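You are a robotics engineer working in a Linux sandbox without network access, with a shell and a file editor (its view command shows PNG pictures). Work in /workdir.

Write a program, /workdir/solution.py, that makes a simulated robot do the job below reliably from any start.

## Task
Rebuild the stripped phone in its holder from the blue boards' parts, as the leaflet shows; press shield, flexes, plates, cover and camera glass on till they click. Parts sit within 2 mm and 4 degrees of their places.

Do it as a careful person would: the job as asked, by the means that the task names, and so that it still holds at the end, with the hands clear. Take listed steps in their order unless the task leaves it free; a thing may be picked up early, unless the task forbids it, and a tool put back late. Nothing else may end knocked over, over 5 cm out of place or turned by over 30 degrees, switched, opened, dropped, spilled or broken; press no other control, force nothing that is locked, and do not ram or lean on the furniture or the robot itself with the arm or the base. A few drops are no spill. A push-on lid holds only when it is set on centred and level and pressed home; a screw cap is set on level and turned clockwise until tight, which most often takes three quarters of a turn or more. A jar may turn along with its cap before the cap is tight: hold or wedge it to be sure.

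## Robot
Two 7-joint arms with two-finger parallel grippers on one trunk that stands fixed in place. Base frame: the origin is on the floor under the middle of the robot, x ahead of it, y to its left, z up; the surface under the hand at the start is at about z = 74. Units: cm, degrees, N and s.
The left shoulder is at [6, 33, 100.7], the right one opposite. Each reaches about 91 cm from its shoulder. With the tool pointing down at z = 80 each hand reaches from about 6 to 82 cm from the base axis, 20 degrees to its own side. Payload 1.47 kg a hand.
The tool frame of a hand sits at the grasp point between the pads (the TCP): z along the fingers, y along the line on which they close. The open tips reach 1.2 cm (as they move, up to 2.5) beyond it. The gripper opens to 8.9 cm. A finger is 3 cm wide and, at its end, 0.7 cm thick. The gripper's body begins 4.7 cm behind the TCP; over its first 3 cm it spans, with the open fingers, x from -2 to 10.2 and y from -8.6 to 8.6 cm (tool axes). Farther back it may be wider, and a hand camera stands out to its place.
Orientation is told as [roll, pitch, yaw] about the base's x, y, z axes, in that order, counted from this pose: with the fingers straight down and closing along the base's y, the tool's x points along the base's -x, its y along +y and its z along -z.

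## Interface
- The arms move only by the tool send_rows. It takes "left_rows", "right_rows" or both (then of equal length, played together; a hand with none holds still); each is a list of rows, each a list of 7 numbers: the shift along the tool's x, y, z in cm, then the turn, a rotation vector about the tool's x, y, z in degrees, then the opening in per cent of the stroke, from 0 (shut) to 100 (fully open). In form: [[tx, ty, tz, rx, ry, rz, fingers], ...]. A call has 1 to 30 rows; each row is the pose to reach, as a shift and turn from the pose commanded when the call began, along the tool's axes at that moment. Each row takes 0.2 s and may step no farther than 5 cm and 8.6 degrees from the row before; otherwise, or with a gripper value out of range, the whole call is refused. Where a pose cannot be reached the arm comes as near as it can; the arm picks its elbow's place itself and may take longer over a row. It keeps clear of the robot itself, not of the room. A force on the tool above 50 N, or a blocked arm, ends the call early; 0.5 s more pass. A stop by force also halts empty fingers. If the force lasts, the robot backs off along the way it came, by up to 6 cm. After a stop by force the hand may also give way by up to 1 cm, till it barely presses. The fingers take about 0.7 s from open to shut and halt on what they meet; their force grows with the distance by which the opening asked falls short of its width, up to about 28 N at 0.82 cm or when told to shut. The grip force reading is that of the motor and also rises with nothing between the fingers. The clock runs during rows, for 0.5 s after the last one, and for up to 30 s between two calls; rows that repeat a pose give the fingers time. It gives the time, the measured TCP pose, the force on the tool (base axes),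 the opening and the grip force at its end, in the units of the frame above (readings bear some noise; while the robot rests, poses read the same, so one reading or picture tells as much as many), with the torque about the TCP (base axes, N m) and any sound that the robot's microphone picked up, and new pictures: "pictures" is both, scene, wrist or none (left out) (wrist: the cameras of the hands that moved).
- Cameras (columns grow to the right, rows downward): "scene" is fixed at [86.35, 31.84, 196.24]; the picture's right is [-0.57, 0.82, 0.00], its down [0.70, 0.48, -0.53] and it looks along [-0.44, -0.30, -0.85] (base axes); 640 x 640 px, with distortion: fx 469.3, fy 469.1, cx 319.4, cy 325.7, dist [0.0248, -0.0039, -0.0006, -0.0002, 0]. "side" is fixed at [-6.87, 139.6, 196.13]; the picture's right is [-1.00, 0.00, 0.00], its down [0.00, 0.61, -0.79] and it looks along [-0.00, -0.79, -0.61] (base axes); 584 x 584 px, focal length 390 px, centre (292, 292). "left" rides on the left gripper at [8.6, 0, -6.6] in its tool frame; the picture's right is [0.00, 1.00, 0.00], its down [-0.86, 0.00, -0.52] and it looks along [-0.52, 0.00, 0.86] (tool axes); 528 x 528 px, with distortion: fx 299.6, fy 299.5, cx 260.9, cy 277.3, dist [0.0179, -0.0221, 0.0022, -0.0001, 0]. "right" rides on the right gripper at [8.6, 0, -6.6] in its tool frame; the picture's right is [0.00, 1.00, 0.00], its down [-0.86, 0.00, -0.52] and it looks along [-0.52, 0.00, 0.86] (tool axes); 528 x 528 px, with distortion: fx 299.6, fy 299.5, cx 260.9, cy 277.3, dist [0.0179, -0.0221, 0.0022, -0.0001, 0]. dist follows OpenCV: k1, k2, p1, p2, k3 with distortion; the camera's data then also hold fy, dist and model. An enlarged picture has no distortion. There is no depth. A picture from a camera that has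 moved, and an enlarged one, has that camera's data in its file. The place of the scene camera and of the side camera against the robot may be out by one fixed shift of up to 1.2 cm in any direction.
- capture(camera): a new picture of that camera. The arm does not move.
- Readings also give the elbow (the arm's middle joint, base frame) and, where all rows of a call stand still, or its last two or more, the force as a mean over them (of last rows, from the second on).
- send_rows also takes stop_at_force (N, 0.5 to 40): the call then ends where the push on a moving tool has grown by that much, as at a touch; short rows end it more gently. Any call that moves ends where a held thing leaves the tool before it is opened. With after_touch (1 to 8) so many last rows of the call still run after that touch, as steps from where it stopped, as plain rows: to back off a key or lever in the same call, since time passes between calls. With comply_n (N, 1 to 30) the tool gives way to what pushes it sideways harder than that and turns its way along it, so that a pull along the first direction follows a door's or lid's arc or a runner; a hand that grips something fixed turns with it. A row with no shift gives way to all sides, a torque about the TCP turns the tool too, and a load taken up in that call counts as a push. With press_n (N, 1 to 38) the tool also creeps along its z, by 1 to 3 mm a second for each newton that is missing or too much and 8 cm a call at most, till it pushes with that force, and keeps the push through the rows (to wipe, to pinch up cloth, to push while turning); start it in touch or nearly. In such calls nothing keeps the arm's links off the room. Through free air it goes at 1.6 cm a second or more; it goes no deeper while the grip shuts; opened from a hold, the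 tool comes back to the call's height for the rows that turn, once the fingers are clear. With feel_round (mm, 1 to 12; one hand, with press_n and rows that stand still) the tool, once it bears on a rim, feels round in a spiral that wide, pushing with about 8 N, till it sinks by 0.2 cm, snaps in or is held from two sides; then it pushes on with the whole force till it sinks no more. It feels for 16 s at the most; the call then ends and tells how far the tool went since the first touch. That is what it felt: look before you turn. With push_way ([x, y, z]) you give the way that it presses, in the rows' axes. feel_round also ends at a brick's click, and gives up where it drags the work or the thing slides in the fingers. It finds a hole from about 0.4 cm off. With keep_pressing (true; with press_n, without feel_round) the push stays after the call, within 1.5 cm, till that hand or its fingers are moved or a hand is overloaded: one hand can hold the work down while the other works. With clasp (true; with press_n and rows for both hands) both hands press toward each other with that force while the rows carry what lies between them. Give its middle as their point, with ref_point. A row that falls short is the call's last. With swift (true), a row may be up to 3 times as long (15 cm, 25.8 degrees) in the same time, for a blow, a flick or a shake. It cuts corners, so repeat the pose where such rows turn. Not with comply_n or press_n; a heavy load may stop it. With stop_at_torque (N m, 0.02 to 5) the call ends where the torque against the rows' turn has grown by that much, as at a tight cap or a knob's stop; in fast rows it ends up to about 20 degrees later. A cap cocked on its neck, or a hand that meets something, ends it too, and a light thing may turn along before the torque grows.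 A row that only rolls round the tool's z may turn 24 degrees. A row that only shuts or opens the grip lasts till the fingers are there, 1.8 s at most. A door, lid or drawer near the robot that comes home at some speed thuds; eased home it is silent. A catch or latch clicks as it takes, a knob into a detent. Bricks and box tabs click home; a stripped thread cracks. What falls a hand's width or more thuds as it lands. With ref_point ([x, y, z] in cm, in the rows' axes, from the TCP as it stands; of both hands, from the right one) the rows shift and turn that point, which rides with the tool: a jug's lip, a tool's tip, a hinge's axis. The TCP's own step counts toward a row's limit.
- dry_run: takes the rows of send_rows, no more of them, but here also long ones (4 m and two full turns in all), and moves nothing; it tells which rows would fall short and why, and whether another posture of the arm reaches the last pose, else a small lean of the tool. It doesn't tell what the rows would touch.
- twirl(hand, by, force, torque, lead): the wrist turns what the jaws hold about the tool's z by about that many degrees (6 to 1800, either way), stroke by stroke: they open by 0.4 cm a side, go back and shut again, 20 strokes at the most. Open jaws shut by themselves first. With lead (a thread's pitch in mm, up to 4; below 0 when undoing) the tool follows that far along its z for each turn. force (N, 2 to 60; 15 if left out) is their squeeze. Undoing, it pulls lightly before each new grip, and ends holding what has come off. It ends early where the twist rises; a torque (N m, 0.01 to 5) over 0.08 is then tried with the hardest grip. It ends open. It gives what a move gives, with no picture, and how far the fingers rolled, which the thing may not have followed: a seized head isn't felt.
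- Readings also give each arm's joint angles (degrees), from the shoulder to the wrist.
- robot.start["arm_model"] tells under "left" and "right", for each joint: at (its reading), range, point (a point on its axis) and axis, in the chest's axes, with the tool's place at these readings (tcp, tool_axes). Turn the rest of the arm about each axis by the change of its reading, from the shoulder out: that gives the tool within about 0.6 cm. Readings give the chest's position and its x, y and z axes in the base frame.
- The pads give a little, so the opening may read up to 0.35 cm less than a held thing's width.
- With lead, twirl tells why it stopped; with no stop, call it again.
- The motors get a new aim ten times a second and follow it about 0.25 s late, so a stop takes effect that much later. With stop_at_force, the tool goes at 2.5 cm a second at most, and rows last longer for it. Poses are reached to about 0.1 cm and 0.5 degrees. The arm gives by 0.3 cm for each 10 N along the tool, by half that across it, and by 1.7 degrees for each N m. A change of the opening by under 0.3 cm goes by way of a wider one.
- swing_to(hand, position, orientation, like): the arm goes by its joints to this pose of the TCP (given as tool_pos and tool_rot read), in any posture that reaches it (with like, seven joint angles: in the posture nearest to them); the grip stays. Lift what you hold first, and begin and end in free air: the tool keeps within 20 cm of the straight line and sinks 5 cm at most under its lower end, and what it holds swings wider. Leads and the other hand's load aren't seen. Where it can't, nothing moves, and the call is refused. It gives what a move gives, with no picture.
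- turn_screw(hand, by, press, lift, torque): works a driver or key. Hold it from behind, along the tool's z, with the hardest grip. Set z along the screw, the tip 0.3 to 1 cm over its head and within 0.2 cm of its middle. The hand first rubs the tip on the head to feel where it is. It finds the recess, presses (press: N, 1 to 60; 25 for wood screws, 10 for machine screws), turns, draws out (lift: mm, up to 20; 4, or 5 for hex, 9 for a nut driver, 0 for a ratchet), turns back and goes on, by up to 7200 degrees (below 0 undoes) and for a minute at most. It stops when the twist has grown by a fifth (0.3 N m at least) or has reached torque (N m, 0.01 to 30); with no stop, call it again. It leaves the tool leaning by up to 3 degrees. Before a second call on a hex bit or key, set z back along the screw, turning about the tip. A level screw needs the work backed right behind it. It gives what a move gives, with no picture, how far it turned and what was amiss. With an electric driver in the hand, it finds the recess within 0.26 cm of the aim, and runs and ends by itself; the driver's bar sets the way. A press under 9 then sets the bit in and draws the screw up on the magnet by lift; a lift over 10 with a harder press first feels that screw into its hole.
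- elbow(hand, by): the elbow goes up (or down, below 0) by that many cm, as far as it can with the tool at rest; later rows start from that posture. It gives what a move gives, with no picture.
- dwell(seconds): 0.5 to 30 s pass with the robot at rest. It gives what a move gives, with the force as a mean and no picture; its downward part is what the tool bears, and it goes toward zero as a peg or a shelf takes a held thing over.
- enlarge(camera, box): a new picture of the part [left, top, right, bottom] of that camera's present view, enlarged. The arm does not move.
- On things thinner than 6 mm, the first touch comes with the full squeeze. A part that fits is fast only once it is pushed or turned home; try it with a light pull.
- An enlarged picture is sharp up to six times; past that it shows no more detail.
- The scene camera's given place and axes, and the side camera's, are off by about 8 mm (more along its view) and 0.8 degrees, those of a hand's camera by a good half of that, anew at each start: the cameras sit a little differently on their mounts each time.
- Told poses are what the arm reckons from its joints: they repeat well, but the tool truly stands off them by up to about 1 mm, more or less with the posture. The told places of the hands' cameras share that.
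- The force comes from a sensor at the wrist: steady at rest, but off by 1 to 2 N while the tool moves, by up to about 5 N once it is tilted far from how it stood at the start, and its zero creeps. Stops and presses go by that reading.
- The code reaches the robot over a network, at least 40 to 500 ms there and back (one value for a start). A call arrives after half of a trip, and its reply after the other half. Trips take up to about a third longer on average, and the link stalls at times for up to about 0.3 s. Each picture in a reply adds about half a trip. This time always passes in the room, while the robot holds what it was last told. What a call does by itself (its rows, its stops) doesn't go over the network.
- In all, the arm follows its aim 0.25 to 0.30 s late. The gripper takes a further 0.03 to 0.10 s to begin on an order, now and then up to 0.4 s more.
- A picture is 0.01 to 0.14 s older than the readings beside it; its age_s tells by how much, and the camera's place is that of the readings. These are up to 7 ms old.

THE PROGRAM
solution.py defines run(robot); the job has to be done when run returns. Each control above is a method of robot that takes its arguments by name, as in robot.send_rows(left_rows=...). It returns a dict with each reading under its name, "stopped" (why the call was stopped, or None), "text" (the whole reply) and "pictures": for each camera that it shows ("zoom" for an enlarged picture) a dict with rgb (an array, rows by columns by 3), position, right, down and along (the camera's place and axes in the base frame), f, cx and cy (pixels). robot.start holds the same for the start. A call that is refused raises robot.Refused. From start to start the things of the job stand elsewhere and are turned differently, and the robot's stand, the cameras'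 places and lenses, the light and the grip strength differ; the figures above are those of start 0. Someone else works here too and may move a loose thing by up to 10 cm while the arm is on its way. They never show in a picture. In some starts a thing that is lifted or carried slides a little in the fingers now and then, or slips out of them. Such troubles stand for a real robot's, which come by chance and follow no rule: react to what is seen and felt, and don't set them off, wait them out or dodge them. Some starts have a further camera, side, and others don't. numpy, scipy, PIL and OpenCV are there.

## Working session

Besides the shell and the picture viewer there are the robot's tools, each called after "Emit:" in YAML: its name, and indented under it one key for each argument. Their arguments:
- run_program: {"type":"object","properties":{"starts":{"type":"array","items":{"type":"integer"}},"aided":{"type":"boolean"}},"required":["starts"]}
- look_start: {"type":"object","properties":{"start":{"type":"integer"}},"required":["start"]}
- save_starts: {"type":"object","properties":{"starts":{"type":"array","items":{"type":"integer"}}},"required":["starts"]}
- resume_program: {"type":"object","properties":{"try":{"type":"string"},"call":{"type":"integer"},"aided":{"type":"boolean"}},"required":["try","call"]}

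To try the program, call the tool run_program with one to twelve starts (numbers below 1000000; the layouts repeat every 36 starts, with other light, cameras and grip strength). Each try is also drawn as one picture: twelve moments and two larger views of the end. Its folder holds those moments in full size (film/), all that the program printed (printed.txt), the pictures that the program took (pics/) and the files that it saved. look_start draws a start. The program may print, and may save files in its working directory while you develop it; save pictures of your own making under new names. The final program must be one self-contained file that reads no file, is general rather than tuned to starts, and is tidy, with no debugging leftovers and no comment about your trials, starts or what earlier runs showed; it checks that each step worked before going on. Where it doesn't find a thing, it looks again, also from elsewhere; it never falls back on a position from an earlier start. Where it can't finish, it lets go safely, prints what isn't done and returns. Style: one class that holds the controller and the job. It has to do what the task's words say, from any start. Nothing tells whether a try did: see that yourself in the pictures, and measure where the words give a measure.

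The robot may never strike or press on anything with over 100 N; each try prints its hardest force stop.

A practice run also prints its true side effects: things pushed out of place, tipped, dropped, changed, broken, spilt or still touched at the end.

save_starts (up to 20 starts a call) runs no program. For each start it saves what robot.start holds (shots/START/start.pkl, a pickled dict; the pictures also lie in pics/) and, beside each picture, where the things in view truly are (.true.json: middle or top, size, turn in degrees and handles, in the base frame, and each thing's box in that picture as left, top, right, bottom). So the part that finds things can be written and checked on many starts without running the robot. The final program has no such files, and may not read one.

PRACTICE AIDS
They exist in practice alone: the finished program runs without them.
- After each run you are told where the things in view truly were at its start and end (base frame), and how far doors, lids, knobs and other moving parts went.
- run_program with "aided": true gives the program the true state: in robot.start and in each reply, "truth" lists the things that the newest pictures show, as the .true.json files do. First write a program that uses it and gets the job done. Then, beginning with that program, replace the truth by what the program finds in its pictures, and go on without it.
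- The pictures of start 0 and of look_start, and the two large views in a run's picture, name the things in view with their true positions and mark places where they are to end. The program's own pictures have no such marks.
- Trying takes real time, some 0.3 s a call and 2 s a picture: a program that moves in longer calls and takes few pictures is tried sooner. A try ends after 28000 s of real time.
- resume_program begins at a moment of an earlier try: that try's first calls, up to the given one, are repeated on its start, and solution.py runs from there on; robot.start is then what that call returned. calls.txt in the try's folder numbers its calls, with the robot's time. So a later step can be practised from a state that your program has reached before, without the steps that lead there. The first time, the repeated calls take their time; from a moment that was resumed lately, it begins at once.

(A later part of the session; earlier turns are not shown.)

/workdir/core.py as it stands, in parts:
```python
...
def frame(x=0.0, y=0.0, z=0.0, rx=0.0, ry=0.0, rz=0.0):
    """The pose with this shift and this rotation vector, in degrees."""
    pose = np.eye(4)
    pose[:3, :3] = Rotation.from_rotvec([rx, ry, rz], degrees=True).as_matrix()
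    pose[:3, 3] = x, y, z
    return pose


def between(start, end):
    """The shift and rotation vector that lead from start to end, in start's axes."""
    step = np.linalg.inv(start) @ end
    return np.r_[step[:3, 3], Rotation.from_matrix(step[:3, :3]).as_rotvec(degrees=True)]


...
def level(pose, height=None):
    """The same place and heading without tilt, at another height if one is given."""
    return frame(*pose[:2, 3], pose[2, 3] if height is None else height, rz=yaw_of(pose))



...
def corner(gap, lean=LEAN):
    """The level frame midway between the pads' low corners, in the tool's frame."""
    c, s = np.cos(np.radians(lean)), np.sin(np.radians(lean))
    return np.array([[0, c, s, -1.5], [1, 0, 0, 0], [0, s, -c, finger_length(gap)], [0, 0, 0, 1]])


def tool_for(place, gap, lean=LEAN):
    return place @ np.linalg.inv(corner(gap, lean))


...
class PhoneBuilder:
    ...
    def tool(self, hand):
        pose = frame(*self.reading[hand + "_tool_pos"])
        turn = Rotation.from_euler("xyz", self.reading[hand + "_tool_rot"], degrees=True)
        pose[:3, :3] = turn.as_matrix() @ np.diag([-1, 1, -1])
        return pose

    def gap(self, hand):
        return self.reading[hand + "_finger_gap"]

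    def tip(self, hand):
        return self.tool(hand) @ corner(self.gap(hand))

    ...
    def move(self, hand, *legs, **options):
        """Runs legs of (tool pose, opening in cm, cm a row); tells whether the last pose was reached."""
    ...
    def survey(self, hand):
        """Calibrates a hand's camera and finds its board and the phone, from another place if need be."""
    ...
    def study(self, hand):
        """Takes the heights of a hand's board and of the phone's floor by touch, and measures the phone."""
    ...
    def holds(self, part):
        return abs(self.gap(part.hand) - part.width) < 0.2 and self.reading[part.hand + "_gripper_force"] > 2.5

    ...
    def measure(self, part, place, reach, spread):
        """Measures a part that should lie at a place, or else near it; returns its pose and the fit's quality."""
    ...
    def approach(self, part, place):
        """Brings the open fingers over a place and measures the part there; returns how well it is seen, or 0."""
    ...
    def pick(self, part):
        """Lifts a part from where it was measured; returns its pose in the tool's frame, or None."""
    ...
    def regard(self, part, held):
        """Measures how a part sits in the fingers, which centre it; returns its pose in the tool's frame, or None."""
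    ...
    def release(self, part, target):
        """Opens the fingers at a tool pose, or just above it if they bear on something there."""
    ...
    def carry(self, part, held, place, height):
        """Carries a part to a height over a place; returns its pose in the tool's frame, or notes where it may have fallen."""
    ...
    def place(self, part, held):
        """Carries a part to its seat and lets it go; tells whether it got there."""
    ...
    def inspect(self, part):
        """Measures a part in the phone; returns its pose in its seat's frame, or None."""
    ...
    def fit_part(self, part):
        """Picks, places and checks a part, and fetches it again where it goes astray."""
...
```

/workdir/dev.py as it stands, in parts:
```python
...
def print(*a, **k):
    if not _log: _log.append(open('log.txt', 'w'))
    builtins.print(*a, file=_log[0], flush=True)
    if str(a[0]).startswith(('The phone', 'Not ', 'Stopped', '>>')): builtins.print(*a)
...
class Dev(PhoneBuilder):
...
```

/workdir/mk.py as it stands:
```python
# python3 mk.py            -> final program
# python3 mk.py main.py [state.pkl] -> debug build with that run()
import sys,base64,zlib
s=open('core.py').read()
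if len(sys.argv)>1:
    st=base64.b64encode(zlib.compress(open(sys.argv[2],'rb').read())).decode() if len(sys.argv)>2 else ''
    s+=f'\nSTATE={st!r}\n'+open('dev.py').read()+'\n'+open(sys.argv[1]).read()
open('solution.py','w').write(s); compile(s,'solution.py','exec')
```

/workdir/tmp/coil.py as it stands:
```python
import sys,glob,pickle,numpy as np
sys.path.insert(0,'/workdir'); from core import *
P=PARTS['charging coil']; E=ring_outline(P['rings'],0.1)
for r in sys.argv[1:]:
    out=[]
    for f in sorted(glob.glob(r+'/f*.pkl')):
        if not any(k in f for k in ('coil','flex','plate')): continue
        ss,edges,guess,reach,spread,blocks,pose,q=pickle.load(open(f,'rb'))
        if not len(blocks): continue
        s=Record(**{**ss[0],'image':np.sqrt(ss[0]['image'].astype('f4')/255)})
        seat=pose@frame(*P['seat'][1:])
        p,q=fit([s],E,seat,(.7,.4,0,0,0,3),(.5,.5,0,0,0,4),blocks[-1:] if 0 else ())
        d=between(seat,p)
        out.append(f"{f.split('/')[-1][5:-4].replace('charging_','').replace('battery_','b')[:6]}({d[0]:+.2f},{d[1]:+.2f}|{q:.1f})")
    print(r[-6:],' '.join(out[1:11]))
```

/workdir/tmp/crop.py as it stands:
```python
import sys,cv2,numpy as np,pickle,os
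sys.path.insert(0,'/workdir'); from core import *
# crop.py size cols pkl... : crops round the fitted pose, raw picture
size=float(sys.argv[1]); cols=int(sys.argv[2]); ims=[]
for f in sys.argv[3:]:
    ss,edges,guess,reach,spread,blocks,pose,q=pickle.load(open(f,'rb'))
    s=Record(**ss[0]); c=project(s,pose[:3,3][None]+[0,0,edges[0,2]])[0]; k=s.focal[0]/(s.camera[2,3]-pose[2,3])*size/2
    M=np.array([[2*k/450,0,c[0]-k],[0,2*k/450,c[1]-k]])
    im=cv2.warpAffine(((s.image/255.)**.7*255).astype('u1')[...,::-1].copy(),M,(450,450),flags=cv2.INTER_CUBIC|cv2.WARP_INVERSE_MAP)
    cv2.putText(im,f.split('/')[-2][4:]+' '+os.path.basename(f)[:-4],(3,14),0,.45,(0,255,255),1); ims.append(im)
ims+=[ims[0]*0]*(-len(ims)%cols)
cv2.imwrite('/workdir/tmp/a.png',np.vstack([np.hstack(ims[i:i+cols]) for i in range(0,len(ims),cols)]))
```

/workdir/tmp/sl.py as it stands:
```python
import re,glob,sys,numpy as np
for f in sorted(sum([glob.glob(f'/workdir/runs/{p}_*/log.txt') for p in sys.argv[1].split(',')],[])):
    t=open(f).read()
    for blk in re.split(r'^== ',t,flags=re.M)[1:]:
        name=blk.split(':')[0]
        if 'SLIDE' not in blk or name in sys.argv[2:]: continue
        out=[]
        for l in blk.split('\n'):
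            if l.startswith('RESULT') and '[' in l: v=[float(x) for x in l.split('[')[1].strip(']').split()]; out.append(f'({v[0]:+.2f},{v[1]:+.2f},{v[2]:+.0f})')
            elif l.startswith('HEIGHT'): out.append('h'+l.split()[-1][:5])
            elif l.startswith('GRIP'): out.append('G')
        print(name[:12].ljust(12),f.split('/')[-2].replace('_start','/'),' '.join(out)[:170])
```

```bash
cd /workdir; cp core.py core_v7.py
cat > m5.py <<'E'
def run(robot):
    b=Dev(robot); h='left'; TAG[0]='x'; QUIET[0]=True
    b.survey(h); b.active=h; b.study(h); b.board['right']=frame(0,-100,74.5)
    for p in b.parts.values():
        if p.hand!=h: p.pose=p.pedestal=frame(0,-100,75)
    b.fit_part(b.parts['main board'])
    part=b.parts['main camera']
    V=[((0,-0.48,0.33),0.66),((0,0,0.36),0.8),((0,-0.48,0.38),0.63)]
    for k in range(12):
        g,clear=V[k%3]; part.grip=frame(*g)
        if not b.approach(part,part.pose): print('XC unseen'); break
        held=b.pick(part)
        if held is None: print('XC',k%3,'lost'); continue
        spot=level(frame(z=b.floor[h])@b.phone[h]@frame(0.8+0.3*(k%2),-0.35))
        held=b.carry(part,held,spot,1.2)
        if held is None: print('XC',k%3,'lost2'); continue
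        drop=clear-(np.linalg.inv(held)@corner(part.width))[2,3]
        t=spot@frame(0,0,drop)@np.linalg.inv(held); gap=b.gap(h)
        sq=b.opening[h]; b.move(h,(frame(z=.4)@t,sq,.4),(t,sq,.2)); exp=level(b.tool(h)@held,spot[2,3]); aj=part.width+.4
        b.move(h,(t,aj,1),(frame(z=1)@t,aj,.5),(frame(z=1)@t,aj,.5),(frame(z=1)@t,aj+1.5,1))
        pose,q=b.measure(part,exp,(.3,.3,0,0,0,6),(.3,.3,0,0,0,6)); part.pose=pose
        print('XC',k%3,round(gap-part.width,2),round(drop,2),*between(exp,pose)[[0,1,5]].round(3),round(q,2))
    part=b.parts['chip shield']
    V=[(-0.08,0),(-0.14,0),(-0.14,1),(-0.08,1)]
    n=int(robot.start['left_tool_pos'][0]*100)
    for k in range(12):
        vi=(k+n)%4; d,two=V[vi]; part.grip=frame(0,0.17,d)
        if not b.approach(part,part.pose): print('XS unseen'); break
        wide=b.opening[h]; sq=part.width-part.pinch; t=tool_for(part.pose@part.grip,part.width)
        b.move(h,(frame(z=1)@t,wide,1)); b.move(h,(frame(z=.3)@t,wide,.35),(t,wide,.15),stop_at_force=3)
        dep=b.tip(h)[2,3]-part.pose[2,3]
        b.move(h,(t,wide,1),*([(t,part.width+0.1,1)] if two else []),(t,sq,1)); gap=b.gap(h)
        held=np.linalg.inv(b.tool(h))@part.pose
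        if b.clicked: print('XS clicked'); break
        b.move(h,(frame(z=.3)@t,sq,.3),(frame(z=1.5)@t,sq,.8))
        if not b.holds(part): print('XS',vi,k,round(dep,2),round(gap-part.width,2),'lost'); continue
        if k<6:
            spot=part.pedestal=level(part.pedestal if k else part.pose); held=b.regard(part,held)
            b.release(part,frame(.1*np.sin(k),.1*np.cos(k),.03)@spot@np.linalg.inv(held)); part.pose=spot
            print('XS',vi,k,round(dep,2),round(gap-part.width,2)); continue
        part.clear=0.18
        if not b.place(part,held): print('XS lost2'); continue
        o=b.inspect(part)
        print('XS',vi,k,round(dep,2),round(gap-part.width,2),*([] if o is None else between(np.eye(4),o)[[0,1,5]].round(3)),b.clicked)
        if b.clicked: break
    print('>> done')
E
python3 mk.py m5.py
```

```text
(no output)
```

Emit:
run_program:
  starts: [77,89,76,23,110,5,12,28,34,70]

```text
start 77: the program ran to its end; ended at 338 s after 350 calls; force stops 0; side effects: none; picture: runs/031_start77/film.png
truly, at the start (base frame, cm): green main board middle [61.0, 29.2, 75.5], turned -84.0 degrees; blue dock board middle [47.4, -10.6, 75.5], turned -89.0 degrees; ear speaker middle [53.4, 29.5, 75.5], turned -84.0 degrees; front camera middle [53.9, 25.4, 75.6], turned -84.0 degrees; main camera middle [54.4, 21.2, 75.7], turned -84.0 degrees; wide camera middle [58.3, 21.6, 75.7], turned -84.0 degrees; speaker box middle [47.5, -16.0, 75.6], turned -89.0 degrees; coin motor middle [47.6, -20.4, 75.5], turned -89.0 degrees; headphone jack middle [47.7, -24.4, 75.6], turned -89.0 degrees; slim battery middle [53.5, -11.9, 75.5], turned -89.0 degrees; charging coil middle [52.9, -22.1, 75.4], turned -89.0 degrees; chip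 shield middle [62.5, 23.3, 75.3], turned -84.0 degrees; long flex middle [59.2, -13.0, 75.2], turned -89.0 degrees; battery flex middle [58.0, -22.6, 75.2], turned -89.0 degrees; board cover plate middle [68.1, 29.2, 75.4], turned -84.0 degrees; dock cover plate middle [69.7, 23.5, 75.4], turned -84.0 degrees
truly, at the end (base frame, cm): green main board middle [68.7, 12.4, 75.8], turned -90.0 degrees; blue dock board middle [47.4, -10.6, 75.5], turned -89.0 degrees; ear speaker middle [53.4, 29.5, 75.5], turned -84.0 degrees; front camera middle [53.9, 25.4, 75.6], turned -84.0 degrees; main camera middle [69.0, 7.4, 76.0], turned -91.0 degrees; wide camera middle [58.3, 21.6, 75.7], turned -84.0 degrees; speaker box middle [47.5, -16.0, 75.6], turned -89.0 degrees; coin motor middle [47.6, -20.4, 75.5], turned -89.0 degrees; headphone jack middle [47.7, -24.4, 75.6], turned -89.0 degrees; slim battery middle [53.5, -11.9, 75.5], turned -89.0 degrees; charging coil middle [52.9, -22.1, 75.4], turned -89.0 degrees; chip shield middle [68.7, 12.9, 76.1], turned -91.0 degrees; long flex middle [59.2, -13.0, 75.2], turned -89.0 degrees; battery flex middle [58.0, -22.6, 75.2], turned -89.0 degrees; board cover plate middle [68.1, 29.2, 75.4], turned -84.0 degrees; dock cover plate middle [69.7, 23.5, 75.4], turned -84.0 degrees
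>> done

start 89: the program ran to its end; ended at 324 s after 257 calls; force stops 0; side effects: none; picture: runs/031_start89/film.png
truly, at the start (base frame, cm): green main board middle [68.3, 26.0, 75.5], turned -88.0 degrees; blue dock board middle [57.0, -20.5, 75.5], turned -69.0 degrees; ear speaker middle [60.8, 26.9, 75.5], turned -88.0 degrees; front camera middle [60.9, 22.7, 75.6], turned -88.0 degrees; main camera middle [61.0, 18.5, 75.7], turned -88.0 degrees; wide camera middle [64.9, 18.7, 75.7], turned -88.0 degrees; speaker box middle [58.9, -25.5, 75.6], turned -69.0 degrees; coin motor middle [60.5, -29.6, 75.5], turned -69.0 degrees; headphone jack middle [61.9, -33.4, 75.6], turned -69.0 degrees; slim battery middle [63.1, -19.6, 75.5], turned -69.0 degrees; charging coil middle [66.1, -29.4, 75.4], turned -69.0 degrees; chip shield middle [69.3, 20.0, 75.3], turned -88.0 degrees; long flex middle [68.8, -18.7, 75.2], turned -69.0 degrees; battery flex middle [71.0, -28.2, 75.2], turned -69.0 degrees; board cover plate middle [75.3, 25.4, 75.4], turned -88.0 degrees; dock cover plate middle [76.5, 19.6, 75.4], turned -88.0 degrees
truly, at the end (base frame, cm): green main board middle [73.7, 7.3, 75.8], turned -90.0 degrees; blue dock board middle [57.0, -20.5, 75.5], turned -69.0 degrees; ear speaker middle [60.8, 26.3, 75.5], turned -88.0 degrees; front camera middle [60.9, 22.1, 75.6], turned -87.0 degrees; main camera middle [74.1, 2.4, 76.0], turned -90.0 degrees; wide camera middle [65.0, 18.1, 75.7], turned -88.0 degrees; speaker box middle [58.9, -25.5, 75.6], turned -69.0 degrees; coin motor middle [60.5, -29.6, 75.5], turned -69.0 degrees; headphone jack middle [61.9, -33.4, 75.6], turned -69.0 degrees; slim battery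 middle [63.1, -19.6, 75.5], turned -69.0 degrees; charging coil middle [66.1, -29.4, 75.4], turned -69.0 degrees; chip shield middle [69.4, 20.0, 75.2], turned -88.0 degrees; long flex middle [68.8, -18.7, 75.2], turned -69.0 degrees; battery flex middle [71.0, -28.2, 75.2], turned -69.0 degrees; board cover plate middle [75.3, 24.9, 75.4], turned -87.0 degrees; dock cover plate middle [76.6, 19.2, 75.4], turned -87.0 degrees
>> done

start 76: the program ran to its end; ended at 421 s after 350 calls; force stops 0; side effects: none; picture: runs/031_start76/film.png
truly, at the start (base frame, cm): green main board middle [67.4, 26.9, 75.5], turned -92.0 degrees; blue dock board middle [61.9, -19.7, 75.5], turned -71.0 degrees; ear speaker middle [60.0, 28.4, 75.5], turned -92.0 degrees; front camera middle [59.8, 24.2, 75.6], turned -92.0 degrees; main camera middle [59.7, 20.0, 75.7], turned -92.0 degrees; wide camera middle [63.6, 19.8, 75.7], turned -92.0 degrees; speaker box middle [63.6, -24.8, 75.6], turned -71.0 degrees; coin motor middle [65.1, -29.0, 75.5], turned -71.0 degrees; headphone jack middle [66.3, -32.8, 75.6], turned -71.0 degrees; slim battery middle [68.1, -19.1, 75.5], turned -71.0 degrees; charging coil middle [70.7, -29.0, 75.4], turned -71.0 degrees; chip shield middle [68.0, 20.9, 75.3], turned -92.0 degrees; long flex middle [73.8, -18.4, 75.2], turned -71.0 degrees; battery flex middle [75.6, -28.0, 75.2], turned -71.0 degrees; board cover plate middle [74.4, 25.8, 75.4], turned -92.0 degrees; dock cover plate middle [75.2, 20.0, 75.4], turned -92.0 degrees
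truly, at the end (base frame, cm): green main board middle [73.6, 7.3, 75.8], turned -90.0 degrees; blue dock board middle [61.9, -19.7, 75.5], turned -71.0 degrees; ear speaker middle [60.0, 28.4, 75.5], turned -92.0 degrees; front camera middle [59.8, 24.2, 75.6], turned -92.0 degrees; main camera middle [74.1, 2.3, 76.0], turned -90.0 degrees; wide camera middle [63.6, 19.8, 75.7], turned -92.0 degrees; speaker box middle [63.6, -24.8, 75.6], turned -71.0 degrees; coin motor middle [65.1, -29.0, 75.5], turned -71.0 degrees; headphone jack middle [66.3, -32.8, 75.6], turned -71.0 degrees; slim battery middle [68.1, -19.1, 75.5], turned -71.0 degrees; charging coil middle [70.7, -29.0, 75.4], turned -71.0 degrees; chip shield middle [73.6, 7.8, 76.1], turned -89.0 degrees; long flex middle [73.8, -18.4, 75.2], turned -71.0 degrees; battery flex middle [75.6, -28.0, 75.2], turned -71.0 degrees; board cover plate middle [74.4, 25.8, 75.4], turned -92.0 degrees; dock cover plate middle [75.2, 20.0, 75.4], turned -92.0 degrees
>> done

start 23: the program ran to its end; ended at 474 s after 351 calls; force stops 0; side effects: none; picture: runs/031_start23/film.png
truly, at the start (base frame, cm): green main board middle [69.3, 26.9, 75.5], turned -89.0 degrees; blue dock board middle [57.5, -8.9, 75.5], turned -103.0 degrees; ear speaker middle [61.8, 28.0, 75.5], turned -89.0 degrees; front camera middle [61.9, 23.8, 75.6], turned -89.0 degrees; main camera middle [61.9, 19.6, 75.7], turned -89.0 degrees; wide camera middle [65.8, 19.6, 75.7], turned -89.0 degrees; speaker box middle [56.2, -14.1, 75.6], turned -103.0 degrees; coin motor middle [55.2, -18.4, 75.5], turned -103.0 degrees; headphone jack middle [54.3, -22.3, 75.6], turned -103.0 degrees; slim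 battery middle [63.0, -11.6, 75.5], turned -103.0 degrees; charging coil middle [60.0, -21.4, 75.4], turned -103.0 degrees; chip shield middle [70.2, 20.9, 75.3], turned -89.0 degrees; long flex middle [68.3, -14.1, 75.2], turned -103.0 degrees; battery flex middle [64.7, -23.1, 75.2], turned -103.0 degrees; board cover plate middle [76.3, 26.2, 75.4], turned -89.0 degrees; dock cover plate middle [77.4, 20.4, 75.4], turned -89.0 degrees
truly, at the end (base frame, cm): green main board middle [73.7, 7.4, 75.8], turned -90.0 degrees; blue dock board middle [57.5, -8.9, 75.5], turned -103.0 degrees; ear speaker middle [61.8, 28.0, 75.5], turned -89.0 degrees; front camera middle [61.9, 23.8, 75.6], turned -89.0 degrees; main camera middle [74.1, 2.7, 76.0], turned -90.0 degrees; wide camera middle [65.8, 19.6, 75.7], turned -89.0 degrees; speaker box middle [56.2, -14.1, 75.6], turned -103.0 degrees; coin motor middle [55.2, -18.4, 75.5], turned -103.0 degrees; headphone jack middle [54.3, -22.3, 75.6], turned -103.0 degrees; slim battery middle [63.0, -11.6, 75.5], turned -103.0 degrees; charging coil middle [60.0, -21.4, 75.4], turned -103.0 degrees; chip shield middle [73.6, 7.9, 76.1], turned -92.0 degrees; long flex middle [68.3, -14.1, 75.2], turned -103.0 degrees; battery flex middle [64.7, -23.1, 75.2], turned -103.0 degrees; board cover plate middle [76.3, 26.2, 75.4], turned -89.0 degrees; dock cover plate middle [77.4, 20.4, 75.4], turned -89.0 degrees
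>> done

start 110: the program ran to its end; ended at 529 s after 350 calls; force stops 0; side effects: none; picture: runs/031_start110/film.png
truly, at the start (base frame, cm): green main board middle [64.6, 31.4, 75.5], turned -89.0 degrees; blue dock board middle [59.8, -10.6, 75.5], turned -83.0 degrees; ear speaker middle [57.1, 32.5, 75.5], turned -89.0 degrees; front camera middle [57.1, 28.3, 75.6], turned -89.0 degrees; main camera middle [57.2, 24.1, 75.7], turned -89.0 degrees; wide camera middle [61.1, 24.1, 75.7], turned -89.0 degrees; speaker box middle [60.5, -16.0, 75.6], turned -83.0 degrees; coin motor middle [61.0, -20.4, 75.5], turned -83.0 degrees; headphone jack middle [61.5, -24.3, 75.6], turned -83.0 degrees; slim battery middle [65.9, -11.3, 75.5], turned -83.0 degrees; charging coil middle [66.5, -21.5, 75.4], turned -83.0 degrees; chip shield middle [65.5, 25.4, 75.3], turned -89.0 degrees; long flex middle [71.7, -11.8, 75.2], turned -83.0 degrees; battery flex middle [71.5, -21.5, 75.2], turned -83.0 degrees; board cover plate middle [71.6, 30.7, 75.4], turned -89.0 degrees; dock cover plate middle [72.7, 24.9, 75.4], turned -89.0 degrees
truly, at the end (base frame, cm): green main board middle [73.6, 12.3, 75.8], turned -90.0 degrees; blue dock board middle [59.8, -10.6, 75.5], turned -83.0 degrees; ear speaker middle [57.1, 32.5, 75.5], turned -89.0 degrees; main camera middle [74.0, 7.4, 76.0], turned -89.0 degrees; wide camera middle [61.1, 24.1, 75.7], turned -89.0 degrees; speaker box middle [60.5, -16.0, 75.6], turned -83.0 degrees; coin motor middle [61.0, -20.4, 75.5], turned -83.0 degrees; headphone jack middle [61.5, -24.3, 75.6], turned -83.0 degrees; slim battery middle [65.9, -11.3, 75.5], turned -83.0 degrees; charging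 coil middle [66.5, -21.5, 75.4], turned -83.0 degrees; chip shield middle [73.6, 12.8, 76.1], turned -90.0 degrees; long flex middle [71.7, -11.8, 75.2], turned -83.0 degrees; battery flex middle [71.5, -21.5, 75.2], turned -83.0 degrees; board cover plate middle [71.6, 30.7, 75.4], turned -89.0 degrees; dock cover plate middle [72.7, 24.9, 75.4], turned -89.0 degrees; purple back cover middle [80.4, -14.8, 75.8], turned -83.0 degrees
>> done

start 5: the program ran to its end; ended at 414 s after 350 calls; force stops 0; side effects: none; picture: runs/031_start5/film.png
truly, at the start (base frame, cm): green main board middle [61.0, 29.2, 75.5], turned -84.0 degrees; blue dock board middle [47.4, -10.6, 75.5], turned -89.0 degrees; ear speaker middle [53.4, 29.5, 75.5], turned -84.0 degrees; front camera middle [53.9, 25.4, 75.6], turned -84.0 degrees; main camera middle [54.4, 21.2, 75.7], turned -84.0 degrees; wide camera middle [58.3, 21.6, 75.7], turned -84.0 degrees; speaker box middle [47.5, -16.0, 75.6], turned -89.0 degrees; coin motor middle [47.6, -20.4, 75.5], turned -89.0 degrees; headphone jack middle [47.7, -24.4, 75.6], turned -89.0 degrees; slim battery middle [53.5, -11.9, 75.5], turned -89.0 degrees; charging coil middle [52.9, -22.1, 75.4], turned -89.0 degrees; chip shield middle [62.5, 23.3, 75.3], turned -84.0 degrees; long flex middle [59.2, -13.0, 75.2], turned -89.0 degrees; battery flex middle [58.0, -22.6, 75.2], turned -89.0 degrees; board cover plate middle [68.1, 29.2, 75.4], turned -84.0 degrees; dock cover plate middle [69.7, 23.5, 75.4], turned -84.0 degrees
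truly, at the end (base frame, cm): green main board middle [68.7, 12.3, 75.8], turned -90.0 degrees; blue dock board middle [47.4, -10.6, 75.5], turned -89.0 degrees; ear speaker middle [53.4, 29.5, 75.5], turned -84.0 degrees; front camera middle [53.9, 25.4, 75.6], turned -84.0 degrees; main camera middle [69.0, 7.4, 76.0], turned -88.0 degrees; wide camera middle [58.2, 21.6, 75.7], turned -84.0 degrees; speaker box middle [47.5, -16.0, 75.6], turned -89.0 degrees; coin motor middle [47.6, -20.4, 75.5], turned -89.0 degrees; headphone jack middle [47.7, -24.4, 75.6], turned -89.0 degrees; slim battery middle [53.5, -11.9, 75.5], turned -89.0 degrees; charging coil middle [52.9, -22.1, 75.4], turned -89.0 degrees; chip shield middle [68.7, 12.8, 76.1], turned -90.0 degrees; long flex middle [59.2, -13.0, 75.2], turned -89.0 degrees; battery flex middle [58.0, -22.6, 75.2], turned -89.0 degrees; board cover plate middle [68.1, 29.2, 75.4], turned -84.0 degrees; dock cover plate middle [69.7, 23.5, 75.4], turned -84.0 degrees
>> done

start 12: the program ran to its end; ended at 348 s after 341 calls; force stops 0; side effects: pr frame is still touched; pr board is still touched; pr shield is still touched; picture: runs/031_start12/film.png
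truly, at the start (base frame, cm): green main board middle [61.9, 31.3, 75.5], turned -94.0 degrees; blue dock board middle [59.2, -9.1, 75.5], turned -89.0 degrees; ear speaker middle [54.5, 33.0, 75.5], turned -94.0 degrees; front camera middle [54.2, 28.8, 75.6], turned -94.0 degrees; main camera middle [53.9, 24.6, 75.7], turned -94.0 degrees; wide camera middle [57.8, 24.4, 75.7], turned -94.0 degrees; speaker box middle [59.3, -14.5, 75.6], turned -89.0 degrees; coin motor middle [59.4, -18.9, 75.5], turned -89.0 degrees; headphone jack middle [59.5, -22.9, 75.6], turned -89.0 degrees; slim battery middle [65.2, -10.4, 75.5], turned -89.0 degrees; charging coil middle [64.8, -20.6, 75.4], turned -89.0 degrees; chip shield middle [62.3, 25.3, 75.3], turned -94.0 degrees; long flex middle [70.9, -11.4, 75.2], turned -89.0 degrees; battery flex middle [69.8, -21.0, 75.2], turned -89.0 degrees; board cover plate middle [68.8, 30.0, 75.4], turned -94.0 degrees; dock cover plate middle [69.4, 24.2, 75.4], turned -94.0 degrees
truly, at the end (base frame, cm): green main board middle [68.6, 12.3, 75.8], turned -90.0 degrees; blue dock board middle [59.2, -9.1, 75.5], turned -89.0 degrees; ear speaker middle [54.5, 33.0, 75.5], turned -94.0 degrees; main camera middle [69.1, 7.3, 76.0], turned -89.0 degrees; wide camera middle [57.8, 24.4, 75.7], turned -94.0 degrees; speaker box middle [59.3, -14.5, 75.6], turned -89.0 degrees; coin motor middle [59.4, -18.9, 75.5], turned -89.0 degrees; headphone jack middle [59.5, -22.9, 75.6], turned -89.0 degrees; slim battery middle [65.2, -10.4, 75.5], turned -89.0 degrees; charging coil middle [64.8, -20.6, 75.4], turned -89.0 degrees; chip shield middle [68.6, 12.8, 76.0], turned -86.0 degrees; long flex middle [70.9, -11.4,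 75.2], turned -89.0 degrees; battery flex middle [69.8, -21.0, 75.2], turned -89.0 degrees; board cover plate middle [68.8, 30.0, 75.4], turned -94.0 degrees; dock cover plate middle [69.4, 24.2, 75.4], turned -94.0 degrees; purple back cover middle [79.2, -15.2, 75.8], turned -89.0 degrees
>> done

start 28: the program ran to its end; ended at 342 s after 350 calls; force stops 0; side effects: none; picture: runs/031_start28/film.png
truly, at the start (base frame, cm): green main board middle [71.9, 23.6, 75.5], turned -88.0 degrees; blue dock board middle [56.4, -9.7, 75.5], turned -101.0 degrees; ear speaker middle [64.4, 24.5, 75.5], turned -88.0 degrees; front camera middle [64.5, 20.3, 75.6], turned -88.0 degrees; main camera middle [64.7, 16.1, 75.7], turned -88.0 degrees; wide camera middle [68.6, 16.3, 75.7], turned -88.0 degrees; speaker box middle [55.3, -15.0, 75.6], turned -101.0 degrees; coin motor middle [54.5, -19.3, 75.5], turned -101.0 degrees; headphone jack middle [53.7, -23.3, 75.6], turned -101.0 degrees; slim battery middle [62.0, -12.3, 75.5], turned -101.0 degrees; charging coil middle [59.3, -22.1, 75.4], turned -101.0 degrees; chip shield middle [73.0, 17.6, 75.3], turned -88.0 degrees; long flex middle [67.4, -14.6, 75.2], turned -101.0 degrees; battery flex middle [64.1, -23.7, 75.2], turned -101.0 degrees; board cover plate middle [78.9, 23.1, 75.4], turned -88.0 degrees; dock cover plate middle [80.2, 17.3, 75.4], turned -88.0 degrees
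truly, at the end (base frame, cm): green main board middle [73.7, 7.3, 75.8], turned -90.0 degrees; blue dock board middle [56.4, -9.7, 75.5], turned -101.0 degrees; ear speaker middle [64.4, 24.5, 75.5], turned -88.0 degrees; front camera middle [64.5, 20.3, 75.6], turned -88.0 degrees; main camera middle [74.1, 2.5, 76.0], turned -89.0 degrees; wide camera middle [68.6, 16.3, 75.7], turned -88.0 degrees; speaker box middle [55.3, -15.0, 75.6], turned -101.0 degrees; coin motor middle [54.5, -19.3, 75.5], turned -101.0 degrees; headphone jack middle [53.7, -23.3, 75.6], turned -101.0 degrees; slim battery middle [62.0, -12.3, 75.5], turned -101.0 degrees; charging coil middle [59.3, -22.1, 75.4], turned -101.0 degrees; chip shield middle [73.7, 7.8, 76.1], turned -94.0 degrees; long flex middle [67.4, -14.6, 75.2], turned -101.0 degrees; battery flex middle [64.1, -23.7, 75.2], turned -101.0 degrees; board cover plate middle [78.9, 23.1, 75.4], turned -88.0 degrees; dock cover plate middle [80.2, 17.3, 75.4], turned -88.0 degrees
>> done

start 34: the program ran to its end; ended at 351 s after 350 calls; force stops 0; side effects: none; picture: runs/031_start34/film.png
truly, at the start (base frame, cm): green main board middle [63.3, 20.2, 75.5], turned -83.0 degrees; blue dock board middle [55.6, -19.7, 75.5], turned -88.0 degrees; ear speaker middle [55.7, 20.5, 75.5], turned -83.0 degrees; front camera middle [56.2, 16.3, 75.6], turned -83.0 degrees; main camera middle [56.7, 12.2, 75.7], turned -83.0 degrees; wide camera middle [60.5, 12.6, 75.7], turned -83.0 degrees; speaker box middle [55.8, -25.1, 75.6], turned -88.0 degrees; coin motor middle [56.0, -29.5, 75.5], turned -88.0 degrees; headphone jack middle [56.2, -33.5, 75.6], turned -88.0 degrees; slim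 battery middle [61.7, -20.8, 75.5], turned -88.0 degrees; charging coil middle [61.4, -31.1, 75.4], turned -88.0 degrees; chip shield middle [64.8, 14.3, 75.3], turned -83.0 degrees; long flex middle [67.4, -21.8, 75.2], turned -88.0 degrees; battery flex middle [66.4, -31.4, 75.2], turned -88.0 degrees; board cover plate middle [70.3, 20.2, 75.4], turned -83.0 degrees; dock cover plate middle [72.0, 14.6, 75.4], turned -83.0 degrees
truly, at the end (base frame, cm): green main board middle [68.7, 2.3, 75.8], turned -90.0 degrees; blue dock board middle [55.6, -19.7, 75.5], turned -88.0 degrees; ear speaker middle [55.7, 20.5, 75.5], turned -83.0 degrees; front camera middle [56.2, 16.3, 75.6], turned -83.0 degrees; main camera middle [69.1, -2.6, 76.0], turned -90.0 degrees; wide camera middle [60.5, 12.6, 75.7], turned -83.0 degrees; speaker box middle [55.8, -25.1, 75.6], turned -88.0 degrees; coin motor middle [56.0, -29.5, 75.5], turned -88.0 degrees; headphone jack middle [56.2, -33.5, 75.6], turned -88.0 degrees; slim battery middle [61.7, -20.8, 75.5], turned -88.0 degrees; charging coil middle [61.4, -31.1, 75.4], turned -88.0 degrees; chip shield middle [68.7, 2.8, 76.1], turned -82.0 degrees; long flex middle [67.4, -21.8, 75.2], turned -88.0 degrees; battery flex middle [66.4, -31.4, 75.2], turned -88.0 degrees; board cover plate middle [70.3, 20.2, 75.4], turned -83.0 degrees; dock cover plate middle [72.0, 14.6, 75.4], turned -83.0 degrees
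>> done

start 70: the program ran to its end; ended at 364 s after 350 calls; force stops 0; side effects: none; picture: runs/031_start70/film.png
truly, at the start (base frame, cm): green main board middle [63.3, 20.2, 75.5], turned -83.0 degrees; blue dock board middle [55.6, -19.7, 75.5], turned -88.0 degrees; ear speaker middle [55.7, 20.5, 75.5], turned -83.0 degrees; front camera middle [56.2, 16.3, 75.6], turned -83.0 degrees; main camera middle [56.7, 12.2, 75.7], turned -83.0 degrees; wide camera middle [60.5, 12.6, 75.7], turned -83.0 degrees; speaker box middle [55.8, -25.1, 75.6], turned -88.0 degrees; coin motor middle [56.0, -29.5, 75.5], turned -88.0 degrees; headphone jack middle [56.2, -33.5, 75.6], turned -88.0 degrees; slim battery middle [61.7, -20.8, 75.5], turned -88.0 degrees; charging coil middle [61.4, -31.1, 75.4], turned -88.0 degrees; chip shield middle [64.8, 14.3, 75.3], turned -83.0 degrees; long flex middle [67.4, -21.8, 75.2], turned -88.0 degrees; battery flex middle [66.4, -31.4, 75.2], turned -88.0 degrees; board cover plate middle [70.3, 20.2, 75.4], turned -83.0 degrees; dock cover plate middle [72.0, 14.6, 75.4], turned -83.0 degrees
truly, at the end (base frame, cm): green main board middle [68.7, 2.3, 75.8], turned -90.0 degrees; blue dock board middle [55.6, -19.7, 75.5], turned -88.0 degrees; ear speaker middle [55.7, 20.5, 75.5], turned -83.0 degrees; front camera middle [56.2, 16.3, 75.6], turned -83.0 degrees; main camera middle [69.2, -2.7, 76.0], turned -90.0 degrees; wide camera middle [60.5, 12.6, 75.7], turned -83.0 degrees; speaker box middle [55.8, -25.1, 75.6], turned -88.0 degrees; coin motor middle [56.0, -29.5, 75.5], turned -88.0 degrees; headphone jack middle [56.2, -33.5, 75.6], turned -88.0 degrees; slim battery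 middle [61.7, -20.8, 75.5], turned -88.0 degrees; charging coil middle [61.4, -31.1, 75.4], turned -88.0 degrees; chip shield middle [68.7, 2.8, 76.1], turned -90.0 degrees; long flex middle [67.4, -21.8, 75.2], turned -88.0 degrees; battery flex middle [66.4, -31.4, 75.2], turned -88.0 degrees; board cover plate middle [70.3, 20.2, 75.4], turned -83.0 degrees; dock cover plate middle [72.0, 14.6, 75.4], turned -83.0 degrees
>> done
```

```bash
cd /workdir; cat > tmp/x5.py <<'E'
import glob,sys,numpy as np
np.set_printoptions(suppress=True,precision=3,linewidth=200)
C={};S={}
for f in sorted(glob.glob('/workdir/runs/%s_*/log.txt'%sys.argv[1])):
    for l in open(f):
        w=l.split(); st=f.split('/')[-2][9:]
        if l.startswith('XC'):
            if len(w)<7: print(st,l.strip()); continue
            C.setdefault(w[1],[]).append([float(x) for x in w[2:]])
        if l.startswith('XS'):
            if 'lost' in l or len(w)<5: print(st,l.strip()); continue
            S.setdefault(w[1],[]).append(w[2:]+[st])
for k,v in sorted(C.items()):
    v=np.array(v); print('cam',k,len(v),'drop',v[:,1].mean().round(2),'mean',v[:,2:5].mean(0),'sd',v[:,2:5].std(0),'\n  v',np.sort(v[:,3]).round(2),'\n  u',np.sort(v[:,2]).round(2)[[0,1,2,-3,-2,-1]],'yaw',np.sort(v[:,4]).round(1)[[0,1,2,-3,-2,-1]])
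for k,v in sorted(S.items()):
    print('shield',k,len(v),'gaps',' '.join(sorted(x[2] for x in v)))
    print('   ',' '.join(f'[{x[1]} {x[2]}|{float(x[3]):+.2f} {float(x[4]):+.2f} {float(x[5]):+.1f}]' for x in v if len(x)>6))
E
python3 tmp/x5.py 031; grep -n -E 'XS|XC|stopped|TOUCH' runs/031_start89/log.txt | tail -8 | cut -c1-200
```

```text
12 XS clicked
89 XS 0 3 -0.09 -0.47 lost
89 XS 1 4 -0.11 -0.23 lost
89 XS 2 5 -0.06 -0.27 lost
89 XS unseen
cam 0 40 drop 0.32 mean [-0.01  -0.082 -0.047] sd [0.061 0.09  1.075] 
  v [-0.31 -0.24 -0.23 -0.22 -0.21 -0.19 -0.18 -0.17 -0.17 -0.15 -0.15 -0.13 -0.12 -0.12 -0.12 -0.12 -0.11 -0.1  -0.07 -0.06 -0.05 -0.05 -0.05 -0.05 -0.04 -0.04 -0.02 -0.02 -0.01 -0.01 -0.01 -0.01 -0.
  0.    0.01  0.02  0.04  0.04  0.06  0.06] 
  u [-0.26 -0.18 -0.07  0.07  0.07  0.11] yaw [-3.7 -2.7 -1.3  1.2  1.2  2. ]
cam 1 40 drop 0.44 mean [-0.008 -0.01  -0.351] sd [0.055 0.075 1.687] 
  v [-0.22 -0.12 -0.11 -0.11 -0.1  -0.1  -0.1  -0.1  -0.09 -0.07 -0.06 -0.06 -0.06 -0.04 -0.04 -0.03 -0.02 -0.   -0.    0.    0.01  0.01  0.02  0.02  0.02  0.03  0.03  0.04  0.05  0.06  0.06  0.06  0.06
  0.07  0.07  0.08  0.08  0.09  0.09  0.11] 
  u [-0.17 -0.1  -0.07  0.09  0.09  0.15] yaw [-6.2 -4.2 -2.7  2.4  2.5  3.2]
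cam 2 40 drop 0.24 mean [-0.032 -0.059  0.149] sd [0.079 0.065 0.945] 
  v [-0.18 -0.17 -0.17 -0.16 -0.14 -0.14 -0.14 -0.13 -0.13 -0.13 -0.11 -0.11 -0.1  -0.1  -0.09 -0.08 -0.06 -0.06 -0.06 -0.06 -0.04 -0.04 -0.04 -0.04 -0.04 -0.03 -0.02 -0.02 -0.02 -0.01  0.    0.01  0.01
  0.01  0.02  0.02  0.02  0.04  0.05  0.05] 
  u [-0.27 -0.24 -0.24  0.06  0.06  0.19] yaw [-2.4 -2.1 -1.1  1.6  1.7  2.7]
shield 0 27 gaps 0.0 0.0 0.0 0.0 0.0 0.01 0.01 0.01 0.01 0.01 0.01 0.01 0.01 0.01 0.01 0.01 0.01 0.01 0.02 0.02 0.02 0.02 0.02 0.04 0.05 0.06 0.06
    [-0.11 0.01|+0.05 -0.04 +0.1] [-0.12 0.0|+0.03 -0.01 +0.2] [-0.03 0.0|+0.04 -0.08 +4.7] [-0.09 0.01|-0.01 +0.04 +0.0] [-0.14 0.01|-0.01 +0.01 +0.1] [-0.11 0.01|-0.05 -0.04 -3.4] [-0.15 0.02|-0.00 +0.02 -0.7] [-0.06 0.02|-0.02 +0.01 -0.3] [-0.09 0.06|-0.03 -0.01 +0.6] [-0.05 0.0|+0.03 -0.02 -0.1] [-0.1 0.01|-0.05 +0.02 +0.1] [-0.09 0.01|+0.01 +0.01 +0.4] [-0.07 0.01|+0.06 -0.06 +2.9] [-0.04 0.02|-0.02 +0.01 -0.1]
shield 1 27 gaps 0.0 0.0 0.0 0.0 0.01 0.01 0.01 0.01 0.01 0.01 0.01 0.01 0.01 0.01 0.01 0.01 0.01 0.01 0.01 0.01 0.02 0.02 0.02 0.02 0.02 0.02 0.05
    [-0.1 0.01|+0.03 -0.05 +8.6] [-0.13 0.0|-0.00 -0.01 -0.3] [-0.16 0.01|-0.07 +0.01 +0.4] [-0.13 0.01|-0.05 +0.01 +0.1] [-0.13 0.02|+0.02 -0.01 +0.2] [-0.13 0.02|+0.00 -0.04 +8.0] [-0.11 0.0|-0.01 +0.02 +0.2] [-0.12 0.0|+0.01 -0.02 -0.1] [-0.1 0.01|-0.06 -0.01 +0.0] [-0.09 0.01|+0.05 -0.03 -0.1] [-0.04 0.01|+0.04 -0.04 +0.7] [-0.23 0.02|-0.03 +0.05 -0.3] [-0.14 0.02|-0.04 +0.04 +7.5]
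shield 2 28 gaps 0.0 0.0 0.0 0.0 0.0 0.0 0.01 0.01 0.01 0.01 0.01 0.01 0.01 0.01 0.01 0.01 0.01 0.01 0.01 0.01 0.01 0.01 0.02 0.02 0.02 0.02 0.02 0.02
    [-0.1 0.01|+0.03 -0.03 -0.2] [0.04 0.01|+0.07 -0.01 -0.5] [-0.12 0.0|+0.00 -0.06 +0.2] [-0.2 0.01|+0.00 +0.02 -2.9] [-0.13 0.01|-0.04 +0.02 +0.1] [-0.13 0.01|-0.03 -0.02 +0.2] [-0.11 0.02|+0.03 -0.02 -0.0] [-0.13 0.0|-0.01 -0.01 +0.1] [-0.18 0.01|-0.03 +0.00 -0.0] [-0.13 0.01|-0.05 -0.06 +0.1] [-0.11 0.01|+0.07 -0.07 +4.9] [-0.13 0.02|-0.02 +0.01 +0.6] [-0.02 0.02|-0.06 -0.01 -1.1]
shield 3 28 gaps 0.0 0.0 0.0 0.0 0.0 0.0 0.01 0.01 0.01 0.01 0.01 0.01 0.01 0.01 0.01 0.01 0.01 0.01 0.01 0.01 0.01 0.01 0.02 0.02 0.02 0.02 0.02 0.02
    [-0.07 0.01|+0.01 -0.01 +0.6] [-0.09 0.01|+0.01 -0.04 +0.2] [-0.08 0.0|+0.00 -0.08 +0.1] [-0.09 0.01|-0.01 +0.01 +0.2] [-0.09 0.01|-0.06 -0.02 -1.9] [-0.08 0.01|+0.01 +0.02 +0.1] [-0.13 0.01|-0.03 -0.00 -0.1] [-0.09 0.02|-0.00 -0.01 -0.0] [-0.07 0.0|-0.01 -0.03 +0.3] [-0.06 0.01|-0.06 +0.02 +0.0] [-0.08 0.01|-0.01 -0.00 +0.0] [0.03 0.01|+0.06 -0.06 +0.4] [-0.03 0.02|-0.00 +0.03 -0.1]
205:XS 2 1 -0.17 0.01
215:XS 3 2 -0.07 0.01
221:#237 t301.7 l tip [69.581 19.823 75.369] yaw -88.4 tilt [0.2 0.1] gap 1.4 0.1N F [0.2, 0.3, -0.4] E [ 29  27 119] J [ 11  43  15 112  53 -31 -39] stopped in row 1 (left hand): the held thing left 
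222:XS 0 3 -0.09 -0.47 lost
229:XS 1 4 -0.11 -0.23 lost
235:#252 t318.4 l tip [69.591 19.223 75.24 ] yaw -88.0 tilt [0.2 0.1] gap 2.21 0.4N F [0.2, 0.5, 0.1] E [ 29  27 118] J [ 12  44  15 111  55 -31 -40] stopped in row 4 (left hand): the force on the too
238:XS 2 5 -0.06 -0.27 lost
241:XS unseen
```

```bash
cd /workdir; sed -n 196,241p runs/031_start89/log.txt | sed -E 's/ +/ /g; s/ E \[.*J \[[^]]*\]//; s/ tilt \[[^]]*\]//' | cut -c1-170; ls runs/031_start89/pics | grep png | tail -12 | tr '\n' ' '
```

```text
#211 t269.1 l tip [69.397 19.959 76.907] yaw -88.2 gap 2.11 0.1N F [0.4, 0.3, -0.3] 
#212 t270.1 l tip [69.417 19.989 76.947] yaw -88.2 gap 2.11 0.1N F [0.4, 0.3, -0.1] 
#214 t271.5 l tip [69.432 19.95 76.219] yaw -88.2 gap 2.11 0.0N F [0.3, 0.3, -0.1] 
#215 t273.2 l tip [69.457 19.969 75.157] yaw -88.2 gap 2.11 0.0N F [0.3, 0.3, -0.1] 
#216 t274.8 l tip [69.467 19.969 75.157] yaw -88.2 gap 1.48 10.9N F [0.4, 0.3, -0.2] 
#217 t276.2 l tip [69.437 20.009 76.687] yaw -88.2 gap 1.48 11.2N F [0.5, 0.3, -0.3] 
TARGET [69.523 20.015 75.187]
#219 t278.4 l tip [69.497 20.029 75.167] yaw -88.2 gap 1.48 10.7N F [0.4, 0.4, 0.3] 
#220 t280.2 l tip [69.474 20.018 76.557] yaw -88.2 gap 3.36 0.1N F [0.3, 0.4, -0.4] 
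XS 2 1 -0.17 0.01
#221 t281.4 l tip [69.472 19.94 76.959] yaw -88.2 gap 2.16 0.1N F [0.5, 0.1, -0.1] 
#222 t282.5 l tip [69.482 19.95 76.969] yaw -88.2 gap 2.16 0.0N F [0.2, 0.2, 0.0] 
#224 t283.9 l tip [69.532 19.975 76.299] yaw -88.2 gap 2.16 0.1N F [0.3, 0.1, -0.1] 
#225 t285.5 l tip [69.512 20.005 75.259] yaw -88.2 gap 2.16 0.1N F [0.3, 0.5, 0.0] 
#226 t287.1 l tip [69.512 20.01 75.279] yaw -88.2 gap 1.48 10.6N F [0.3, 0.4, 0.1] 
#227 t288.6 l tip [69.532 20.035 76.779] yaw -88.2 gap 1.48 9.7N F [0.3, 0.4, 0.0] 
TARGET [69.537 19.92 75.309]
#229 t290.8 l tip [69.522 19.875 75.259] yaw -88.2 gap 1.48 10.3N F [0.2, 0.4, -0.1] 
#230 t293.4 l tip [69.475 19.944 76.63 ] yaw -88.2 gap 3.44 0.1N F [0.4, 0.4, -0.1] 
XS 3 2 -0.07 0.01
#231 t295.1 l tip [69.437 19.956 76.947] yaw -88.2 gap 2.11 0.1N F [0.3, 0.2, -0.1] 
#232 t296.1 l tip [69.437 19.946 76.937] yaw -88.2 gap 2.11 0.1N F [0.2, 0.4, -0.2] 
#234 t297.6 l tip [69.502 19.856 76.226] yaw -88.2 gap 2.11 0.0N F [0.2, 0.2, -0.2] 
#235 t299.2 l tip [69.517 19.896 75.237] yaw -88.2 gap 2.11 0.1N F [0.5, 0.4, 0.0] 
#236 t300.8 l tip [69.604 19.812 75.427] yaw -88.5 gap 1.0 0.1N F [0.2, -0.7, 2.1] 
#237 t301.7 l tip [69.581 19.823 75.369] yaw -88.4 gap 1.4 0.1N F [0.2, 0.3, -0.4] stopped in row 1 (left hand): the held thing left the tool; the commanded p
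XS 0 3 -0.09 -0.47 lost
#238 t302.9 l tip [69.621 19.793 76.97 ] yaw -88.4 gap 2.21 0.1N F [0.4, 0.2, -0.3] 
#239 t304.0 l tip [69.551 19.883 76.97 ] yaw -88.4 gap 2.21 0.1N F [0.2, 0.4, -0.4] 
#241 t305.5 l tip [69.521 19.473 76.23 ] yaw -88.4 gap 2.21 0.1N F [0.3, 0.3, -0.2] 
#242 t307.1 l tip [69.521 19.508 75.22 ] yaw -88.4 gap 2.21 1.0N F [0.1, 0.8, 0.9] 
#243 t308.5 l tip [69.543 19.635 75.283] yaw -88.3 gap 1.24 1.3N F [0.3, 2.5, 1.5] 
#244 t309.9 l tip [69.503 19.507 76.671] yaw -88.4 gap 1.2 0.0N F [0.3, 0.2, -0.3] 
XS 1 4 -0.11 -0.23 lost
#245 t311.3 l tip [69.531 19.478 76.9 ] yaw -88.4 gap 2.21 0.1N F [0.4, 0.0, -0.3] 
#246 t312.3 l tip [69.531 19.478 76.9 ] yaw -88.4 gap 2.21 0.1N F [0.2, 0.1, -0.2] 
#248 t313.8 l tip [69.521 20.363 76.89 ] yaw -88.0 gap 2.21 0.0N F [0.3, 0.3, 0.0] 
#249 t314.9 l tip [69.541 20.373 76.89 ] yaw -88.0 gap 2.21 0.1N F [0.5, 0.3, -0.2] 
#251 t316.5 l tip [69.621 19.223 76.16 ] yaw -88.0 gap 2.21 0.0N F [0.4, 0.3, -0.1] 
#252 t318.4 l tip [69.591 19.223 75.24 ] yaw -88.0 gap 2.21 0.4N F [0.2, 0.5, 0.1] stopped in row 4 (left hand): the force on the tool changed by as much as w
#253 t320.0 l tip [69.653 19.253 75.411] yaw -87.6 gap 1.2 0.9N F [0.5, 2.5, 2.4] 
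#254 t321.4 l tip [69.627 19.162 76.669] yaw -87.9 gap 1.15 0.1N F [0.4, 0.3, -0.1] 
XS 2 5 -0.06 -0.27 lost
#255 t322.8 l tip [69.602 19.203 76.934] yaw -87.9 gap 2.16 0.0N F [0.4, 0.2, -0.1] 
#256 t323.9 l tip [69.602 19.203 76.924] yaw -87.9 gap 2.16 0.0N F [0.5, 0.3, -0.3] 
XS unseen
231_zoom.png 236_zoom.png 241_zoom.png 247_zoom.png 252_zoom.png 258_zoom.png 263_zoom.png 269_zoom.png 276_zoom.png 284_zoom.png 287_zoom.png 294_zoom.png 
```

```bash
cd /workdir; ls -l --time-style=full-iso runs/031_*/log.txt runs/031_start70/film.png runs/031_start77/f001* | awk '{print $7,$9}'; nproc; python3 tmp/crop.py 3.2 3 runs/030_start76/f064*pkl runs/030_start76/f067*pkl runs/030_start76/f072*pkl runs/030_start76/f062*pkl runs/030_start85/f0*chip_shield.pkl 2>&1 | tail -1; ls runs/030_start85/*chip_shield.pkl
```

```text
22:18:29.971803599 runs/031_start110/log.txt
22:16:40.375954977 runs/031_start12/log.txt
22:17:56.511802188 runs/031_start23/log.txt
22:16:00.691797303 runs/031_start28/log.txt
22:16:09.671797681 runs/031_start34/log.txt
22:17:02.263799900 runs/031_start5/log.txt
00:00:00.000000000 runs/031_start70/film.png
22:17:03.979799972 runs/031_start70/log.txt
22:17:19.991800647 runs/031_start76/log.txt
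22:16:15.115797911 runs/031_start77/log.txt
22:15:07.339795052 runs/031_start89/log.txt
2
runs/030_start85/f059_chip_shield.pkl
runs/030_start85/f060_chip_shield.pkl
runs/030_start85/f061_chip_shield.pkl
runs/030_start85/f062_chip_shield.pkl
runs/030_start85/f063_chip_shield.pklls: cannot access 'runs/031_start77/f001*': No such file or directory
```

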